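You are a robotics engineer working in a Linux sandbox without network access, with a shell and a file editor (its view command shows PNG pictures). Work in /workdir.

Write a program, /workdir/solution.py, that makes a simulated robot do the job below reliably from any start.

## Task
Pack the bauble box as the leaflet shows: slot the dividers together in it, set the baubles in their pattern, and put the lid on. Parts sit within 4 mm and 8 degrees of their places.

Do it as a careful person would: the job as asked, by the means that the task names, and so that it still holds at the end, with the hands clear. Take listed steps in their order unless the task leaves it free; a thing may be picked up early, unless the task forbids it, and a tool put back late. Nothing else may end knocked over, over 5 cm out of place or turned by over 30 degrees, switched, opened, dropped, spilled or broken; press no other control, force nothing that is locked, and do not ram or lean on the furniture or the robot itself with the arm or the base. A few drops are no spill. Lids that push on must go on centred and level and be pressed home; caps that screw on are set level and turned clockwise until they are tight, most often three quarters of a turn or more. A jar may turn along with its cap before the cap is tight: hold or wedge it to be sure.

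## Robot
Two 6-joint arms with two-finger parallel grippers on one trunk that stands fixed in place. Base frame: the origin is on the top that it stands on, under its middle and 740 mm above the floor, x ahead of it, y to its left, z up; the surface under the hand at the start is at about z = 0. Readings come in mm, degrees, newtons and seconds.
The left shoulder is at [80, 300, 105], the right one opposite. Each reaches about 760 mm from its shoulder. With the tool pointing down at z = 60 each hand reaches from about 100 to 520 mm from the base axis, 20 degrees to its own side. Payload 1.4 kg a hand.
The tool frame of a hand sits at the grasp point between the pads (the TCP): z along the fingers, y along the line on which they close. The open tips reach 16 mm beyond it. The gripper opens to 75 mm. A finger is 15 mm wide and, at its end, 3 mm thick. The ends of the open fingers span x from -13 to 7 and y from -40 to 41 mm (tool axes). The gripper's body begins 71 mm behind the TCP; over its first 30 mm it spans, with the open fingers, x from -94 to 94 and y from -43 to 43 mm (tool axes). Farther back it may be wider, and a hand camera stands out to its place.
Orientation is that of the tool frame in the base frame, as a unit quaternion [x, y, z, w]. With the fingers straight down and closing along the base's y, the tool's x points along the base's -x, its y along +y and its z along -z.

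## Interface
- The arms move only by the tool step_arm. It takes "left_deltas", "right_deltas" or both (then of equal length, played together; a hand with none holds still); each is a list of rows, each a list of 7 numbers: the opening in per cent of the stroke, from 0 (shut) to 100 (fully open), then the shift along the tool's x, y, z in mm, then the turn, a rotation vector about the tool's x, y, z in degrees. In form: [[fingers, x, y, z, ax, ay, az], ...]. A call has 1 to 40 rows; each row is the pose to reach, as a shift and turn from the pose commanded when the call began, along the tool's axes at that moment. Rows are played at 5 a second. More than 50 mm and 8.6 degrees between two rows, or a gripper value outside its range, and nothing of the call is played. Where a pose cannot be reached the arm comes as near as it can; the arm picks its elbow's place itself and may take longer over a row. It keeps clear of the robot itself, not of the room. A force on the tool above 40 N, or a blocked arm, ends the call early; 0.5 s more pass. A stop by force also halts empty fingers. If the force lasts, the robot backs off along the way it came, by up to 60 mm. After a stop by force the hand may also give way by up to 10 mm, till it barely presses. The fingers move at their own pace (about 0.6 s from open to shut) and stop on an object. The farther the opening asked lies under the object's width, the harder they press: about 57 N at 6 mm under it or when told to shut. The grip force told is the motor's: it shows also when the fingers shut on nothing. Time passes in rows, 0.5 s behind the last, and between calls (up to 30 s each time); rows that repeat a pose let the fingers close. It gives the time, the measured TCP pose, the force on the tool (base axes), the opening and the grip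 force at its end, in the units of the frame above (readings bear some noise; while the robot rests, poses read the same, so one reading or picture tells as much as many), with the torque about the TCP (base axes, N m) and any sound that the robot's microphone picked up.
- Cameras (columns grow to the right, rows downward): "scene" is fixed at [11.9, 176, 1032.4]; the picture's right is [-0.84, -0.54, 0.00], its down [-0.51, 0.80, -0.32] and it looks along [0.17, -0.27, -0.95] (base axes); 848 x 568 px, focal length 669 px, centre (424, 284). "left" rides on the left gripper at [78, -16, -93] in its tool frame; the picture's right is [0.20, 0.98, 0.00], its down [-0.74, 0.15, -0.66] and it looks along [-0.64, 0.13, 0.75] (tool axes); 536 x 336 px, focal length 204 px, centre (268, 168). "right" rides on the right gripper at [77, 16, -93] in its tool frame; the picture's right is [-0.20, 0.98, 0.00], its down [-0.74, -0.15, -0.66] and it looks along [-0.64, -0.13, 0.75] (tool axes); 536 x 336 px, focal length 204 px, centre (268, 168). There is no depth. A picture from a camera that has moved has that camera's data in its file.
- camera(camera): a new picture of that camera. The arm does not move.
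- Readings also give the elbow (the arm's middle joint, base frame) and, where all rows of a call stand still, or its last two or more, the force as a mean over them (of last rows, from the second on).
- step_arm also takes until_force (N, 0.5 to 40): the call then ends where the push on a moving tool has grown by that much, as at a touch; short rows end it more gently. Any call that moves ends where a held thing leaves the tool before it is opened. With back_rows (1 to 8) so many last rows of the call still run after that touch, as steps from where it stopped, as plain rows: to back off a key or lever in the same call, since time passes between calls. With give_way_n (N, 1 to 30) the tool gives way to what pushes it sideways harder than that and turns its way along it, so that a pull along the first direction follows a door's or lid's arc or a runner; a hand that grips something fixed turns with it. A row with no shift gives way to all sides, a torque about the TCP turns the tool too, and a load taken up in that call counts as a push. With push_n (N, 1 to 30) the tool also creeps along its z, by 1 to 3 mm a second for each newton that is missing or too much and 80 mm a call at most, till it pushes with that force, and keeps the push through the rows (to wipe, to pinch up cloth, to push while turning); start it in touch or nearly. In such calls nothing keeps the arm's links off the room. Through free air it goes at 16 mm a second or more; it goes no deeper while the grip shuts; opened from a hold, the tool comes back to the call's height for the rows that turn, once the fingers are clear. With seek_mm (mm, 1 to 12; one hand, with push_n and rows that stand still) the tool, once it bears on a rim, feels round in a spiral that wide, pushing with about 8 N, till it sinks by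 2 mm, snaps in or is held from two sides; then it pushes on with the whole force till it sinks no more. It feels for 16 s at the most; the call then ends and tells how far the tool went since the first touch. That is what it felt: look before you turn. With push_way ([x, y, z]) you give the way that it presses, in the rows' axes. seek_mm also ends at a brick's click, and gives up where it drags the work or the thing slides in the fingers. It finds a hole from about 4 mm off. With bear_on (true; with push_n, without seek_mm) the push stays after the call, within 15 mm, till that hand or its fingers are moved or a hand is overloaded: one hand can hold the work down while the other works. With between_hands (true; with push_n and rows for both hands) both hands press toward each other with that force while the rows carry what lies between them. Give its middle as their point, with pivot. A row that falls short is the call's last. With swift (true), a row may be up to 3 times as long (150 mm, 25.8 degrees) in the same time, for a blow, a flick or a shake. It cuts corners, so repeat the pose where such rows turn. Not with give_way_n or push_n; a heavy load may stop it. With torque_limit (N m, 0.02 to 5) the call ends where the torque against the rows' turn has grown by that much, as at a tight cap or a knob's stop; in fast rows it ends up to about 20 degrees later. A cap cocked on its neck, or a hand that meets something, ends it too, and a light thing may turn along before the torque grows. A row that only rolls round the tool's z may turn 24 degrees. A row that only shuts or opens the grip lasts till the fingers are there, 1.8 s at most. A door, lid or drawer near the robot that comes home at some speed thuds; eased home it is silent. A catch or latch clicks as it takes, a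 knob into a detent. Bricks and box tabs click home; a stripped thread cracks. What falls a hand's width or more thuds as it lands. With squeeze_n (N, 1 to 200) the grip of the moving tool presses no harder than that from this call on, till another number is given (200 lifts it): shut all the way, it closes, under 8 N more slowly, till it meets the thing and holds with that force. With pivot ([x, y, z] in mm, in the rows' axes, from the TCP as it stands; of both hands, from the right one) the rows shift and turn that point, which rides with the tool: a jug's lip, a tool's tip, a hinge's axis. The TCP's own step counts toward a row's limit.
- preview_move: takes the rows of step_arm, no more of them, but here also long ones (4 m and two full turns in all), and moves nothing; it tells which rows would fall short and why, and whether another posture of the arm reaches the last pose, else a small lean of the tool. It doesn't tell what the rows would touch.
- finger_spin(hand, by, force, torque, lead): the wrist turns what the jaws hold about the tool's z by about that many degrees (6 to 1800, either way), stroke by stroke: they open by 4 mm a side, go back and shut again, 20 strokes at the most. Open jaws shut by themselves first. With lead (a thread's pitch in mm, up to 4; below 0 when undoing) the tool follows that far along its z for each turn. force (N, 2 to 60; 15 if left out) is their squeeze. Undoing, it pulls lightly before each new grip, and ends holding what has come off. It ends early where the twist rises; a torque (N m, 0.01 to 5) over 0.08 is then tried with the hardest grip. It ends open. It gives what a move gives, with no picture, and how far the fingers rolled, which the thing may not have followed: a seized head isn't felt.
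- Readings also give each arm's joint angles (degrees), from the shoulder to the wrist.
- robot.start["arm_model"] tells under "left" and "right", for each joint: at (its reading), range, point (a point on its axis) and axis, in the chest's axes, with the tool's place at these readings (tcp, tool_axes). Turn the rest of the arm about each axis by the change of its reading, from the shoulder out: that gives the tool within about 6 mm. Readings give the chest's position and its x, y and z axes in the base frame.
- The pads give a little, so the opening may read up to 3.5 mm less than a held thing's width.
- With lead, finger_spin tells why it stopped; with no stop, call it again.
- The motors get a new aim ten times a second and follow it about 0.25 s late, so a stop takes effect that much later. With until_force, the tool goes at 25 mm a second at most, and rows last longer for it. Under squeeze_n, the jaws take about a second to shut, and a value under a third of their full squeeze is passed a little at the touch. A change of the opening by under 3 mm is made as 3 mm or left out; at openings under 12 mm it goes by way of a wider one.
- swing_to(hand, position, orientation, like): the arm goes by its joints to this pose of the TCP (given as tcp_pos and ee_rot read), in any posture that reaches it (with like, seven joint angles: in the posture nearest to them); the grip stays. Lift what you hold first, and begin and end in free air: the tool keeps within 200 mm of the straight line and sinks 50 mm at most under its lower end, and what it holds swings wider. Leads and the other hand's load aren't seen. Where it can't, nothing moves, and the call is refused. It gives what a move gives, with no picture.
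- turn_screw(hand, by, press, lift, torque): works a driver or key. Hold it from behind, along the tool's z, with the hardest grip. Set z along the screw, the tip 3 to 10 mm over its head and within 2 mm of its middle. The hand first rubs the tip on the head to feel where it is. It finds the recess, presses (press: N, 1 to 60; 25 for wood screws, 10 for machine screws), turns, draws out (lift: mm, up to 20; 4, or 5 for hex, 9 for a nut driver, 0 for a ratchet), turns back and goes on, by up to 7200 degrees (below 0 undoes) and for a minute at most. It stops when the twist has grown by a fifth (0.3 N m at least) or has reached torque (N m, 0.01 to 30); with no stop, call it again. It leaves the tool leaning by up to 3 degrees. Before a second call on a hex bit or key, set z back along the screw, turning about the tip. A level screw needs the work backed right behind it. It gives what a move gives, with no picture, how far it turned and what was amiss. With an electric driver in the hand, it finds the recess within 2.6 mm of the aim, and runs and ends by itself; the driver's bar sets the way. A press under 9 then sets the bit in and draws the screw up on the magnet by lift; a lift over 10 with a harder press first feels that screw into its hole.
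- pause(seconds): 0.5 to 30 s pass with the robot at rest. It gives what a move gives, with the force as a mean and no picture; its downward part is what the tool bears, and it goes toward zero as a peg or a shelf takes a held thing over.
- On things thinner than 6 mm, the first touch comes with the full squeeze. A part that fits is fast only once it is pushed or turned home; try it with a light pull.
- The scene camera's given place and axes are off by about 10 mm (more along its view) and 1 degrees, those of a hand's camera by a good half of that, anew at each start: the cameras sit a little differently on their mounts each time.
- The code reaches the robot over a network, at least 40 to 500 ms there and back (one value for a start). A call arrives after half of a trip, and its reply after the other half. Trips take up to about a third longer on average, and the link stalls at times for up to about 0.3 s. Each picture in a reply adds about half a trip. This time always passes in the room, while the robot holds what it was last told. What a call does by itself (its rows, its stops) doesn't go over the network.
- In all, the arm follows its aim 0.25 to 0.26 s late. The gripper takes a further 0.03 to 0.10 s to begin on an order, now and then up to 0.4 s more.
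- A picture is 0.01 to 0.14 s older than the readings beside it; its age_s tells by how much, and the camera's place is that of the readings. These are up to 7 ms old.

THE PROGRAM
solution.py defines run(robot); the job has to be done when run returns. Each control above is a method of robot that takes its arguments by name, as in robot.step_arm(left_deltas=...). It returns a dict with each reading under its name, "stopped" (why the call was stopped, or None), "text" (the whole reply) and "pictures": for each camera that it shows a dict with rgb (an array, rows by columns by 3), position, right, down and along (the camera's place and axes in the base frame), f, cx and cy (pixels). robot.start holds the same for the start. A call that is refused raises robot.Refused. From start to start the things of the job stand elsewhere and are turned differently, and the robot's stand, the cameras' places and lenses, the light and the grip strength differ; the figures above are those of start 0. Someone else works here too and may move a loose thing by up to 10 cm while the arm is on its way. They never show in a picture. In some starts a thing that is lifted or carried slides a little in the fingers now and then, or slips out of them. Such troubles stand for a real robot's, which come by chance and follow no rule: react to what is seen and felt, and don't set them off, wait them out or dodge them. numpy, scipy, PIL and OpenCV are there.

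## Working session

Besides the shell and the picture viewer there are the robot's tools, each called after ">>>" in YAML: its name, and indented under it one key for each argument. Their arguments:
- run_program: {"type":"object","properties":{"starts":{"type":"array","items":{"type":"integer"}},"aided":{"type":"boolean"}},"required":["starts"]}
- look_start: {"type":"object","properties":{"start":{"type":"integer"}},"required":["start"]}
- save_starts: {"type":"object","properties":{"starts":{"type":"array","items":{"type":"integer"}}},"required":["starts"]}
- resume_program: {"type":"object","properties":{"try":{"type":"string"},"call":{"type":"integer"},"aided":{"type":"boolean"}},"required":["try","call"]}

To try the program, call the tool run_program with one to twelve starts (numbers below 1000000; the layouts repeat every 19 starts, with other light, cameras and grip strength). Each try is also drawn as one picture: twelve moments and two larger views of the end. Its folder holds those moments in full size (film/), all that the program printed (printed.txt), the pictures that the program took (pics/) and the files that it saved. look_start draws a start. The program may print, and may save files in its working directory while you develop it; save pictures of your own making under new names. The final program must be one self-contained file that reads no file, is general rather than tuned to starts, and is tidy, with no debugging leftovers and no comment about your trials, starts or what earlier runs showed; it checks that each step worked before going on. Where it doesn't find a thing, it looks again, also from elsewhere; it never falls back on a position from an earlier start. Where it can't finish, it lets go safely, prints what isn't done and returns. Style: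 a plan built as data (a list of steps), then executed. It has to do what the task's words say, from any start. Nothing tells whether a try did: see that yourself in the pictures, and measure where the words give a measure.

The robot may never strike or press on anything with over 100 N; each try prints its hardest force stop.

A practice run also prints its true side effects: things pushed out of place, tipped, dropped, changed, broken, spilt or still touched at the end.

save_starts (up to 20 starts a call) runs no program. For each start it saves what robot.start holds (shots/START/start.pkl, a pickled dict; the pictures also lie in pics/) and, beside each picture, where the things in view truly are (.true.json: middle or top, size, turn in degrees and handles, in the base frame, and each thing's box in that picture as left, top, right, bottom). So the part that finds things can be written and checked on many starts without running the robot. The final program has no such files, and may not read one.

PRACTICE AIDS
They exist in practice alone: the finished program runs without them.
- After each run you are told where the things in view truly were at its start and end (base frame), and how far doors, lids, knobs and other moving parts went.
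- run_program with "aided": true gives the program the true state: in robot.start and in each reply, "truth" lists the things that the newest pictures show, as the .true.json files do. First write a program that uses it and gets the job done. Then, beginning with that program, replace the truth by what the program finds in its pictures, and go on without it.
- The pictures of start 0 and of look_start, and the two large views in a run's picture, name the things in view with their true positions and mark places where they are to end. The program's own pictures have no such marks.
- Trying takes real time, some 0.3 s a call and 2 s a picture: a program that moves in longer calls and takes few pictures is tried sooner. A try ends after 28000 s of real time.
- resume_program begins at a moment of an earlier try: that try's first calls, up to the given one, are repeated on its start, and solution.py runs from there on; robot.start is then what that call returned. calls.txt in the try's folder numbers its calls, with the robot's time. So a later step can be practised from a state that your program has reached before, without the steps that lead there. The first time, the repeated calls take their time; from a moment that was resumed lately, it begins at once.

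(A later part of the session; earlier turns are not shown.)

View /workdir/tmp/s.png

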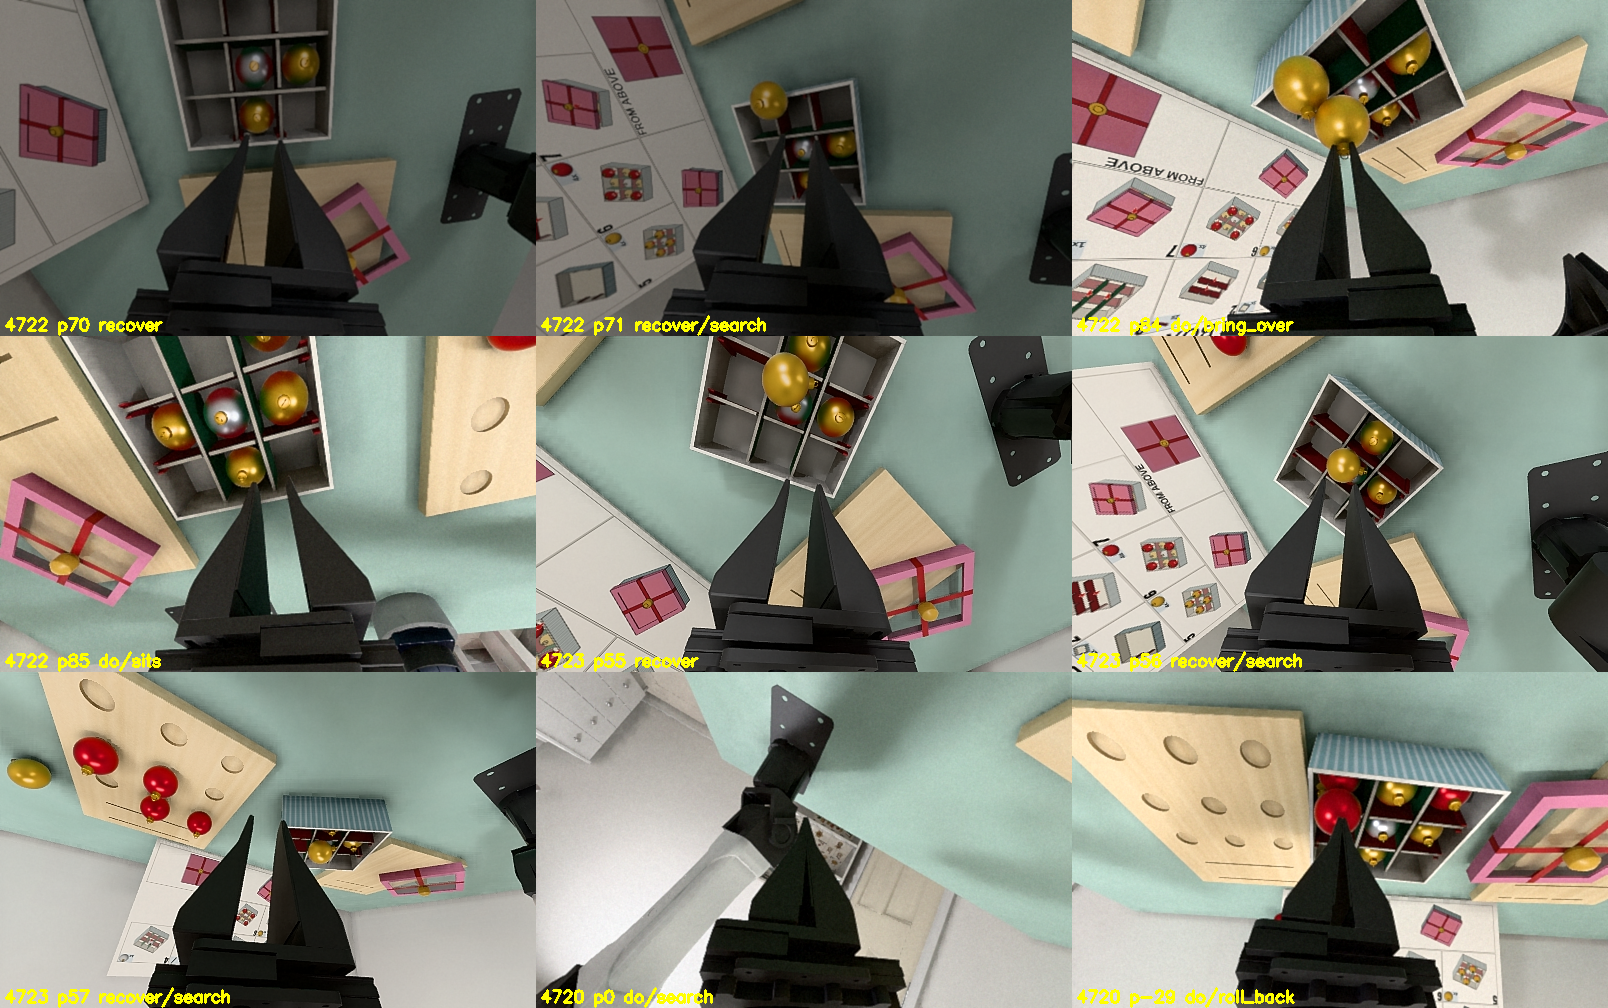

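```bash
cd /workdir; sed -n 205,300p runs/047_start120/dev.txt | cut -c1-170 | grep -v "     down\|box not\|STEP.*EXC" | head -75; echo; sed -n 155,262p runs/047_start125/dev.txt | cut -c1-170 | grep -v "box not\|STEP.*EXC" | tail -78
```

```text
 619.2 #401 p89 INJ! near the red bauble [252.8 178.1  87.7] [-12.7  53.2  87.7]
 623.5 #404 p89   over True [ 32.1 -17.1 118.8  63.6  87.1  -7.5]
 623.5 #404 p89 PRINT red bauble in the second corner: injected slip
 655.5 #423 p97     box [310.  178.4   0.5] yaw 79.4 tilt 0.4 lanes 1.6 ([307.0, 182.0, 27.0], 79.0)
 682.3 #434 p101     box [304.9 181.5  -0.2] yaw 79.5 tilt 0.2 lanes 1.6 ([307.0, 182.0, 27.0], 79.0)
 682.3 #434 p101   recover None
 686.2 #436 p102     refit True [353.  -20.9  29.9] | est-true [-1.  -0.9 -0.1] tilt 0/0 raw 1 ev 3.38 1.00 0.97 0.97
 686.2 #436 p102   inspect the red bauble True [353.  -20.9  29.9] | est-true [-1.  -0.9 -0.1] tilt 0/0
 694.0 #439 p103     refit True [354.9 -21.3  29.5] | est-true [ 0.9 -1.3 -0.5] tilt 0/0 raw 1 ev 5.24 1.00 0.88 0.89
 702.0 #447 p104     held open 7.8 [ 5.2  0.4 35.8] | est-true [ 0.9 -1.3  0.1] tilt 0/0 
 704.3 #448 p104   pick None left the red bauble cost 1 rel 16 open 7.8 [47.9 30.5 66.2 68.4 88.7 -1.8]
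 706.7 #450 p105     held open 7.8 [ 5.4 -0.2 36.1] | est-true [ 0.8 -1.7  0.4] tilt 0/0 
 706.7 #450 p105   over True [ 40.  -12.9 116.3  62.1  91.9   9.8]
 710.8 #453 p105       line come_down z 69 miss [11.9 -6.8 23.2] [ 0.2 -4.8 -0. ] F [-1.6, 1.0, 16.2]
 714.0 #456 p106     held open 7.7 [ 9.6  0.2 37.3] | est-true [ 1.4 -3.1 -2. ] tilt 2/17 
 714.0 #456 p106   over True [ 39.5 -13.1 116.1  61.8  89.1  -0.9]
 717.3 #458 p106    ! stopped in row 5 (left hand): the held thing left the tool; the commanded pose is now the measured one stopped in row 5 (left hand): the held thing 
 717.3 #458 p106       line come_down z 71 miss [ 5.2 -4.1 -0.1] [-0.2 -1.8 -0.1] F [1.8, 1.3, 0.8]
 717.3 #458 p106 PRINT red bauble in the second corner: the red bauble has slipped out
 724.7 #463 p106   recover None
 732.7 #469 p109   sits False 1 ev 5.2 SLOT| est-true [-0.6 -5.2  0. ] tilt 0/34
 732.7 #469 p109 PRINT red bauble in the second corner: the red bauble in the second corner doesn't sit right
 737.3 #470 p109   recover None
 740.2 #472 p110     refit True [241.4 151.   21.1] | est-true [ 2.3 -7.4 -2. ] tilt 52/34 raw 52 ev 0.50 1.00 0.72 0.99
 743.9 #474 p111     refit True [241.4 151.   21.1] | est-true [ 1.5 -7.1 -1.3] tilt 31/34 raw 31 ev 1.26 0.83 0.38 0.81
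 746.5 #476 p112     refit True [241.4 151.   21.1] | est-true [ 1.5 -7.1 -1.3] tilt 31/34 raw 31 ev 1.78 0.82 0.39 0.92
 746.5 #476 p112   inspect the red bauble True [241.4 151.   21.1] | est-true [ 1.5 -7.1 -1.3] tilt 31/34
 755.5 #479 p113     refit False [241.4 151.   21.1] | est-true [ 1.5 -7.1 -1.3] tilt 31/34 raw 31 ev 1.78 0.45 0.22 0.45
 757.3 #480 p113       line come_down z 66 miss [ 4.   7.7 14.5] [ 0.4 -2.6  0.1] F [0.9, 0.8, 1.0]
 763.0 #482 p113   roll_back True
 767.1 #484 p114     refit True [241.4 151.1  22. ] | est-true [ 2.8 12.   0.3] tilt 41/51 raw 41 ev 0.47 1.00 0.15 0.98
 770.0 #486 p115     refit True [241.4 151.1  22. ] | est-true [ 2.6 12.1  0.1] tilt 45/51 raw 45 ev 0.30 1.00 0.25 0.73
 772.3 #488 p116     refit True [241.4 151.1  22. ] | est-true [ 2.6 12.1  0.1] tilt 45/51 raw 45 ev 0.08 1.00 0.25 0.71
 772.3 #488 p116   inspect the red bauble True [241.4 151.1  22. ] | est-true [ 2.6 12.1  0.1] tilt 45/51
 781.1 #491 p117     refit False [241.4 151.1  22. ] | est-true [ 2.6 12.1  0.1] tilt 45/51 raw 45 ev 0.08 0.30 0.33 0.05
 791.4 #499 p117   roll_back True
 794.5 #501 p118   inspect the red bauble False [241.4 151.1  22. ] | est-true [ 4.4 32.1  2. ] tilt 0/61
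 797.7 #503 p119     refit True [292.4 -85.   29.8] | est-true [ 0.4 -1.  -0.2] tilt 0/0 raw 1 ev 2.77 1.00 1.00 0.99
 797.7 #503 p119   inspect the red bauble True [292.4 -85.   29.8] | est-true [ 0.4 -1.  -0.2] tilt 0/0
 802.5 #505 p120     refit True [293.5 -85.6  29.7] | est-true [ 1.5 -1.6 -0.3] tilt 0/0 raw 1 ev 4.47 1.00 0.97 0.89
 804.6 #506 p120       line come_down z 78 miss [-1.4 -0.2 -3.6] [0.1 0.4 0.2] F [2.2, -4.5, 0.9]
 811.5 #514 p121     held open 8.0 [ 4.1  0.3 35. ] | est-true [ 0.6 -1.5  0. ] tilt 0/1 
 813.7 #515 p121   pick None left the red bauble cost 1 rel 15 open 8.0 [59.4 35.1 59.2 71.2 89.  -0.3]
 816.4 #517 p122     held open 8.0 [ 4.5  0.6 35.7] | est-true [ 0.6 -0.2  0. ] tilt 0/1 
 818.8 #519 p123     held open 8.0 [ 4.5 -0.6 36.1] | est-true [ 0.3 -2.6 -0.4] tilt 2/2 
 818.8 #519 p123   over True [ 46.6 -12.5 114.   63.2  94.9  20.3]
 820.9 #520 p123    ! stopped in row 5 (left hand): the held thing left the tool; the commanded pose is now the measured one stopped in row 5 (left hand): the held thing 
 820.9 #520 p123 PRINT red bauble in the second corner: the red bauble has slipped out
 828.6 #525 p123   recover None
 836.7 #531 p126   sits False 1 ev 4.5 SLOT| est-true [-1.7  3.2  2. ] tilt 0/61
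 836.7 #531 p126 PRINT red bauble in the second corner: the red bauble in the second corner doesn't sit right
 841.5 #532 p126   recover None
 844.5 #534 p127     refit True [236.7 119.5  22.5] | est-true [-1.2 -2.2 -1.6] tilt 111/61 raw 111 ev 0.20 0.87 0.63 0.98
 847.5 #536 p128     refit False [236.7 119.5  22.5] | est-true [-1.2 -2.2 -1.6] tilt 111/61 raw 111 ev 0.20 0.52 0.39 0.50
 850.5 #538 p129     refit False [236.7 119.5  22.5] | est-true [-1.2 -2.2 -1.6] tilt 111/61 raw 111 ev 0.20 0.33 0.35 0.40
 850.5 #538 p129   inspect the red bauble True [236.7 119.5  22.5] | est-true [-1.2 -2.2 -1.6] tilt 111/61
 853.2 #540 p130     refit False [236.7 119.5  22.5] | est-true [-1.2 -2.2 -1.6] tilt 111/62 raw 111 ev 0.20 0.53 0.38 0.49
 854.9 #541 p130       line come_down z 67 miss [-1.6 -0.6 23.4] [ 1.4 -1.   0.2] F [-1.6, -0.2, 21.1]
 859.9 #542 p130   roll_back True
 862.4 #544 p131     refit True [236.3 121.8  22. ] | est-true [0.8 6.5 0.4] tilt 62/61 raw 62 ev 0.29 1.00 0.53 0.98
 867.9 #546 p132     refit True [236.3 121.8  22. ] | est-true [ 1.6  6.1 -2.5] tilt 120/61 raw 120 ev 0.03 0.75 0.47 0.98
 871.0 #548 p133     refit False [236.3 121.8  22. ] | est-true [ 1.6  6.1 -2.5] tilt 120/61 raw 120 ev 0.03 0.37 0.45 0.32
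 871.0 #548 p133   inspect the red bauble True [236.3 121.8  22. ] | est-true [ 1.6  6.1 -2.5] tilt 120/61
 876.2 #550 p134     refit False [236.3 121.8  22. ] | est-true [ 1.6  6.1 -2.5] tilt 120/61 raw 120 ev 0.03 0.40 0.46 0.19
 877.8 #551 p134       line come_down z 66 miss [-1.3 -1.8 21.5] [ 1.5 -1.  -0.2] F [-3.3, 2.8, 19.8]
 882.7 #552 p134   roll_back True
 885.4 #554 p135     refit True [234.9 117.6  22.1] | est-true [-2.  -2.1 -1.8] tilt 109/62 raw 109 ev 0.26 1.00 0.58 0.99
 889.0 #556 p136     refit False [234.9 117.6  22.1] | est-true [-2.  -1.1 -1.8] tilt 109/64 raw 109 ev 0.26 0.07 0.75 0.00
 892.0 #558 p137     refit False [234.9 117.6  22.1] | est-true [-2.  -2.1 -1.8] tilt 109/62 raw 109 ev 0.26 0.37 0.50 0.65
 892.0 #558 p137   inspect the red bauble True [234.9 117.6  22.1] | est-true [-2.  -2.1 -1.8] tilt 109/62
 895.5 #560 p138     refit False [234.9 117.6  22.1] | est-true [-2.  -2.1 -1.8] tilt 109/62 raw 109 ev 0.26 0.42 0.48 0.58
 897.2 #561 p138       line come_down z 66 miss [-1.4 -1.8 22. ] [ 1.4 -0.8 -0.1] F [-1.5, 0.4, 19.1]
 902.2 #562 p138   roll_back True
 904.9 #564 p139     refit True [236.3 121.8  22. ] | est-true [-1.6  8.4  0.2] tilt 67/61 raw 67 ev 0.00 0.87 0.48 0.99
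 909.9 #566 p140     refit True [236.3 121.8  22. ] | est-true [-1.6  8.4  0.2] tilt 67/61 raw 67 ev 0.00 0.47 0.39 0.79

 553.7 #338 p79     refit True [311.1  26.2  23.4] | est-true [0.2 1.3 0.5] tilt 46/47 raw 46 ev 2.09 0.90 0.72 0.96
 553.7 #338 p79   inspect the gold bauble True [311.1  26.2  23.4] | est-true [0.2 1.3 0.5] tilt 46/47
 553.7 #338 p79   roll_back False
 555.9 #340 p80     refit True [311.6  25.   22.4] | est-true [ 0.7  0.2 -0.5] tilt 47/47 raw 47 ev 3.99 0.78 0.68 1.00
 555.9 #340 p80   inspect the gold bauble True [311.6  25.   22.4] | est-true [ 0.7  0.2 -0.5] tilt 47/47
 566.7 #344 p81     refit True [310.5  24.   22.6] | est-true [-0.3 -0.8 -0.4] tilt 47/47 raw 47 ev 4.18 0.68 0.76 0.93
 568.7 #345 p81       line come_down z 72 miss [-1.1 -0.6 -3.6] [-0.3 -0.1  0. ] F [2.1, 2.5, 1.6]
 572.1 #348 p81       line come_down z 52 miss [0.3 0.4 8.6] [0.2 0.  0.1] F [1.1, 3.5, 9.2]
 572.1 #348 p81      down [0.3 0.4 8.6]
 572.1 #348 p81   pick EXC right the gold bauble cost 43 rel 50 open 15.0 [ 61.6  25.9  87.9  61.3  87.2 -80.5]
 572.1 #348 p81 PRINT gold bauble at the fourth side: the fingers don't get down to the gold bauble
 580.0 #351 p81   recover None
 583.5 #353 p82     refit True [311.2  26.3  23.1] | est-true [0.4 1.6 0.2] tilt 45/47 raw 45 ev 2.03 0.88 0.68 1.00
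 583.5 #353 p82   inspect the gold bauble True [311.2  26.3  23.1] | est-true [0.4 1.6 0.2] tilt 45/47
 583.5 #353 p82   roll_back False
 585.7 #355 p83     refit True [311.4  25.   22.4] | est-true [ 0.6  0.2 -0.5] tilt 46/47 raw 46 ev 4.06 0.75 0.71 0.99
 585.7 #355 p83   inspect the gold bauble True [311.4  25.   22.4] | est-true [ 0.6  0.2 -0.5] tilt 46/47
 597.1 #359 p84     refit True [310.3  24.9  22. ] | est-true [-0.6  0.2 -1. ] tilt 47/47 raw 47 ev 4.73 0.47 0.68 1.05
 603.2 #364 p84       line come_down z 50 miss [0.8 0.2 6.4] [0.2 0.4 0.2] F [1.0, 4.4, 5.6]
 604.8 #366 p84      down [0.9 0.1 6.4]
 604.8 #366 p84   pick EXC right the gold bauble cost 62 rel 30 open 15.0 [ 69.   40.4  71.   80.1 104.5 -86.7]
 604.8 #366 p84 PRINT gold bauble at the fourth side: the fingers don't get down to the gold bauble
 612.9 #369 p84   recover None
 616.4 #371 p85     refit True [308.3  25.4  22.4] | est-true [1.4 0.6 0.3] tilt 51/57 raw 51 ev 1.62 0.85 0.75 0.99
 619.4 #373 p86     refit True [307.3  25.1  22.5] | est-true [0.1 0.4 0.1] tilt 57/57 raw 57 ev 2.92 0.90 0.81 1.05
 619.4 #373 p86   inspect the gold bauble True [307.3  25.1  22.5] | est-true [0.1 0.4 0.1] tilt 57/57
 628.2 #376 p87     refit True [305.5  24.5  23. ] | est-true [-1.7 -0.2  0.6] tilt 57/57 raw 57 ev 2.92 0.53 0.81 0.56
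 635.1 #383 p87      down [0.9 2.  3.4]
 638.9 #385 p87   roll_back True
 642.4 #387 p88     refit True [311.2  25.3  22. ] | est-true [-0.1 -0.4 -1.5] tilt 58/47 raw 58 ev 1.45 0.93 0.68 1.05
 650.0 #390 p89     refit True [311.9  25.2  22.1] | est-true [ 0.7 -0.6 -1.3] tilt 58/47 raw 58 ev 1.43 0.78 0.68 0.98
 652.6 #392 p90     refit True [312.   25.   22.5] | est-true [ 0.8 -0.7 -0.9] tilt 58/47 raw 58 ev 1.43 0.57 0.82 0.86
 652.6 #392 p90   inspect the gold bauble True [312.   25.   22.5] | est-true [ 0.8 -0.7 -0.9] tilt 58/47
 652.6 #392 p90   roll_back False
 657.3 #396 p92     box [261.5  35.1   1.7] yaw 74.5 tilt 0.1 lanes 1.4 ([262.0, 35.0, 27.0], 75.0)
 659.7 #398 p93   sits False 46 ev 3.0 SLOT| est-true [-1.6 -4.2  0. ] tilt 0/47
 659.7 #398 p93 PRINT gold bauble at the fourth side: the gold bauble at the fourth side doesn't sit right
 665.1 #400 p93   recover None
 673.0 #406 p96     box [259.8  35.7  -0.8] yaw 74.9 tilt 0.5 lanes 1.4 ([262.0, 35.0, 27.0], 75.0)
 673.0 #406 p96   sits False 43 ev 3.7 SLOT| est-true [-1.6 -4.2  0. ] tilt 0/47
 673.0 #406 p96 STEP gold bauble at the fourth side None
 678.5 #409 p97     refit True [ 352.9 -283.5   29.7] | est-true [-1.1  0.5 -0.3] tilt 0/0 raw 4 ev 1.68 1.00 1.00 0.93
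 681.7 #411 p98     refit True [ 353.7 -284.1   29.8] | est-true [-0.3 -0.1 -0.2] tilt 0/0 raw 2 ev 3.34 1.00 1.00 0.93
 681.7 #411 p98   inspect the gold bauble True [ 353.7 -284.1   29.8] | est-true [-0.3 -0.1 -0.2] tilt 0/0
 684.2 #413 p99     refit True [ 354.2 -284.2   29.5] | est-true [ 0.2 -0.2 -0.5] tilt 0/0 raw 1 ev 4.67 1.00 1.00 0.89
 687.6 #415 p99      down [-0.5 -0.6  0. ]
 689.7 #418 p100     held open 7.5 [ 5.  -0.2 35.9] | est-true [ 0.2  0.2 -0. ] tilt 0/1 
 691.9 #419 p100   pick None right the gold bauble cost 0 rel 15 open 7.5 [  3.7  -2.5 107.1  61.4  91.4   3.5]
 694.5 #421 p101     held open 7.5 [ 5.6 -0.4 36.2] | est-true [-0.2 -0.9 -0.3] tilt 1/1 
 694.5 #421 p101   over True [59.2  9.9 94.  61.3 90.2  5.2]
 701.5 #427 p101      down [ 0.3 -0.3  0.1]
 708.5 #432 p102   sits True 2 ev 2.6 SLOT| est-true [0.8 0.6 0. ] tilt 0/0
 708.5 #432 p102 STEP gold bauble at the third side None
 711.9 #434 p103     refit True [448.3 -63.7  17.5] | est-true [-0.8 -0.2 -1.1] tilt 123/119 raw 123 ev 0.20 1.00 0.98 0.97
 714.6 #436 p104     refit True [447.9 -64.3  17.6] | est-true [-1.5 -0.3  0.6] tilt 89/119 raw 89 ev 1.84 1.00 1.00 1.00
 714.6 #436 p104   inspect the red bauble True [447.9 -64.3  17.6] | est-true [-1.5 -0.3  0.6] tilt 89/119
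 719.8 #438 p105     dimple [ 355.7 -156.4   30. ] [ 353.7 -156.4   30. ]
 727.1 #441 p106     refit True [450.6 -67.9  19.2] | est-true [ 1.5 -4.2  0.8] tilt 118/119 raw 118 ev 3.12 1.00 0.90 0.98
 727.1 #441 p106   pick EXC left the red bauble cost 21 rel 40 open 50.0 [ 35.2  30.6  84.5  25.4  57.2 -32.2]
 727.1 #441 p106   relay EXC
 727.1 #441 p106 PRINT red bauble in the first corner: the red bauble doesn't lie as it did
 731.8 #442 p106   recover None
 736.6 #444 p107     refit True [449.7 -67.8  18.4] | est-true [ 0.6 -4.1  0. ] tilt 118/119 raw 118 ev 4.55 1.00 0.90 1.00
 736.6 #444 p107   inspect the red bauble True [449.7 -67.8  18.4] | est-true [ 0.6 -4.1  0. ] tilt 118/119
 746.7 #447 p108     dimple [ 355.7 -156.4   30. ] [ 352.7 -156.4   30. ]
 754.3 #450 p109     refit True [449.6 -67.6  19.1] | est-true [ 0.4 -3.9  0.7] tilt 118/119 raw 118 ev 5.55 1.00 0.90 0.99
 759.9 #454 p109      down [ 0.1 -0.1  0.1]
 762.5 #457 p110     held open 35.8 [-0.3  1.3  8.2] | est-true [ 1.  -2.6  2. ] tilt 117/119 
 764.9 #458 p110   pick None left the red bauble cost 53 rel 67 open 35.8 [ 34.2  37.1  73.3  37.8  50.5 -43.4]
 770.2 #460 p111     held open 35.8 [-1.5  1.3  8. ] | est-true [-0.7  0.1 -0.5] tilt 22/24 
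 773.5 #462 p111      down [ 0.1  0.  -1.2]
 778.4 #465 p111   put_down None
 778.4 #465 p111   relay True
 780.5 #467 p112     refit True [ 351.8 -156.3   30.1] | est-true [-0.9  0.5 -0.3] tilt 29/28 raw 29 ev 2.44 1.00 0.93 0.82
 780.5 #467 p112   inspect the red bauble True [ 351.8 -156.3   30.1] | est-true [-0.9  0.5 -0.3] tilt 29/28
 785.2 #469 p113     dimple [ 231.7 -156.4   30. ] [ 228.7 -154.4   30. ]
 793.4 #472 p114     refit True [ 352.3 -157.7   29.8] | est-true [-0.3 -0.8 -0.5] tilt 26/28 raw 26 ev 5.06 1.00 0.98 0.86
 796.9 #474 p114      down [ 0.1  0.3 -0.2]
```

```bash
cd /workdir; cat src/plan.py src/solids.py; grep -n "ALL_BELOW\|in_box\|LID_SEAT" src/{kin,view,fit,box,tips,calib,bauble,divider,lid,solids,arm,plan,things,world,hands,job}.py | cut -c1-190
```

```text
# Choosing postures.

ALL_BELOW = 64.0


def viewpoints(arm, target, solids, distances, rays, leans=(-20, 0, 20)):
    """Joint angles from which the camera has the target in view, with the way and the distance that it looks."""
    bearing = bearing_of(target - arm.chain.base)
    turn, pitch, lean, distance, ray = grid(range(-120, 121, 20), range(-20, 41, 10), leans, distances, rays)
    axes = hand_turn(bearing + turn, pitch, lean)
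    sight = np.c_[-np.sin(np.radians(ray)), 0 * ray, np.cos(np.radians(ray))]
    reach = arm.mount[:3, 3] + distance[:, None] * sight
    q = arm.chain.solve(frame(axes, target - (axes @ reach[..., None])[..., 0]))
    sight = (axes @ sight[..., None])[..., 0]
    keep = (arm.margin(q) > 3.0) & (q[:, 1] > -40.0) & (angle_between(sight, -UP) < 62.0)
    if keep.any():
        keep[keep] = arm.clearance(q[keep], solids) > 8.0
    return q[keep], sight[keep], distance[keep]


def travel(start, q):
    """About how many seconds the way between joint angles takes."""
    turns = np.abs(q - start)
    return np.maximum((turns / Arm.JOINT_PACE).max(axis=-1), (turns[..., 0] + turns[..., 5]) / 10) / 5


def effort(arm, poses, lifts, solids, opening):
    """The cost of working at each tool pose, coming down on it from so far above; infinite where that can't be done."""
    flat, lifts = poses.reshape(-1, 4, 4), np.broadcast_to(lifts, poses.shape[:-2]).ravel()
    q = np.array([arm.chain.solve(arm.above(flat, share * lifts)) for share in (0.0, 0.12, 0.25, 0.6, 1.0)])
    margin, cost = arm.margin(q).min(axis=0), np.full(len(flat), np.inf)
    keep = (margin > 1.5) & (flat[:, 2, 2] < -0.5) & (np.abs(flat[:, 2, 1]) < 0.5)
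    if keep.any():
        gap = arm.clearance(q[::2, keep], solids, opening, loaded=False).min(axis=0)
        strain = np.abs(q[0, keep, 4] - 90) / 15 + np.abs(q[0, keep, 5]) / 60 + 8 * ramp(-q[0, keep, 2], -70, -28) ** 2
        strain += 3 * ramp(np.linalg.norm((flat[keep, :3, 3] - arm.chain.base)[:, :2], axis=1), 400, 560)
        cost[keep] = np.where(gap > 0.0, 8 * ramp(-margin[keep], -10, 0) ** 2 + 20 * ramp(-gap, -7, 0) ** 2 + strain
                              + 12 * np.abs(flat[keep, 2, 1]), np.inf)
    return cost.reshape(poses.shape[:-2])


# Shapes to keep clear of.


class Solids:
    """Blocks with rounded edges, each a pose, half sizes and a radius, to keep clear of."""

    def __init__(self, items):
        poses, halves, radii = zip(*items)
        self.back, self.halves, self.radii = inverse(np.array(poses)), np.array(halves, float), np.array(radii, float)

    def gaps(self, points):
        """Distance from each point to the nearest solid."""
        flat = np.reshape(points, (-1, 3)).astype(np.float32)
        least = np.full(len(flat), np.inf, np.float32)
        low, high = flat.min(axis=0), flat.max(axis=0)
        for back, half, radius in zip(self.back, self.halves, self.radii):
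            middle = np.maximum(np.abs(apply(back, (low + high) / 2)) - half, 0.0)
            if np.linalg.norm(middle) - radius > np.linalg.norm(high - low) / 2 + 110.0:
                continue
            x, y, z = np.abs(np.float32(back[:3, :3]) @ flat.T + np.float32(back[:3, 3:])) - np.float32(half)[:, None]
            outside = np.sqrt(np.maximum(x, 0) ** 2 + np.maximum(y, 0) ** 2 + np.maximum(z, 0) ** 2)
            least = np.minimum(least, outside + np.minimum(np.maximum(np.maximum(x, y), z), 0) - np.float32(radius))
        return least.reshape(np.shape(points)[:-1])


def ball(centre, radius):
    return frame(None, centre), (0, 0, 0), radius


def rod(a, b, radius):
    a, b = np.asarray(a, float), np.asarray(b, float)
    return frame(turn_onto(b - a), (a + b) / 2), (0, 0, np.linalg.norm(b - a) / 2), radius


def block(pose, half, height):
    """A block that stands on the origin of its pose."""
    return pose @ frame(None, [0, 0, height / 2]), (half[0], half[1], height / 2), 0.0


def hand_balls(opening, sign):
    """Balls (x, y, z, radius) in the tool frame that cover the hand: its body, then its fingers."""
    body = [[x, y, -80, 16] for x in (-80, -42, -5) for y in (-50, -17, 17, 50)]
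    body += [[-44, 0, -118, 36], [-44, 0, -166, 44], [82, 18 * sign, -119, 28], [42, 8 * sign, -125, 18]]
    plate = [[4, 14, 2], [-2.5, 14, 2], [5, 7, 2], [-7.5, 7, 2], [5, -1, 2.5], [-13, -1, 2.5],
             [4, -10, 4], [-19, -10, 4], [4, -20, 5], [-27, -19, 5], [0, -32, 8], [-37, -28, 8],
             [-2, -52, 12], [-35, -50, 12], [-66, -50, 12]]
    fingers = [[x, side * (opening / 2 + radius - 0.5), z, radius] for x, z, radius in plate for side in (-1, 1)]
    return np.array(body + fingers, float)
src/lid.py:6:KNOB, KNOB_HEIGHT, LID_SEAT = 12.0, 30.0, 37.0
src/plan.py:5:ALL_BELOW = 64.0
src/things.py:37:        return ALL_BELOW + self.HEADROOM - (apply(pose, self.COVER[:, :3])[..., 2] - self.COVER[:, 3]).min(axis=-1)
src/things.py:117:        if world.in_box(self.place):
src/things.py:232:        boxed = world.in_box(self.place)
src/world.py:46:        return Solids(self.fixtures() + [block(frame(), (900, 900), ALL_BELOW)] + arm.fellow.solids(arm.fellow.joints))
src/world.py:71:    def in_box(self, place):
src/world.py:88:        if self.in_box(place):
src/world.py:106:        options, apart = [], 12.0 if self.in_box(target) else 32.0
src/world.py:108:            solids = Solids(self.fixtures() + [block(frame(), (900, 900), ALL_BELOW)] + arm.fellow.solids(PARKED))
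src/world.py:271:        return bool(heights) or (sphere.doubt < 2.0 and sphere.sound(ON_TABLE, ALL_BELOW))
src/hands.py:39:    jaws = thing.JAWS._replace(open=thing.JAWS.release - 2.0) if world.in_box(thing.place) else thing.JAWS
src/hands.py:85:    wanted = ALL_BELOW + 4.0 - (apply(arm.pose, balls[:, :3])[:, 2] - balls[:, 3]).min()
src/hands.py:119:    if not come_down(arm, pose, 20.0 if world.in_box(thing.place) else 14.0):
src/job.py:28:    Step(Lid, "pink", "on the box", 0, 0, LID_SEAT),
src/job.py:39:        strays = [thing for thing in known if world.in_box(thing.place)]
src/job.py:49:    return not world.in_box(bauble.place) and (strained or bauble.tilt > 20.0)
src/job.py:119:    for bauble in [thing for thing in world.loose if isinstance(thing, Bauble) and world.in_box(thing.place)]:
src/job.py:149:    strays = [thing for thing in world.loose if world.in_box(thing.place)]
```

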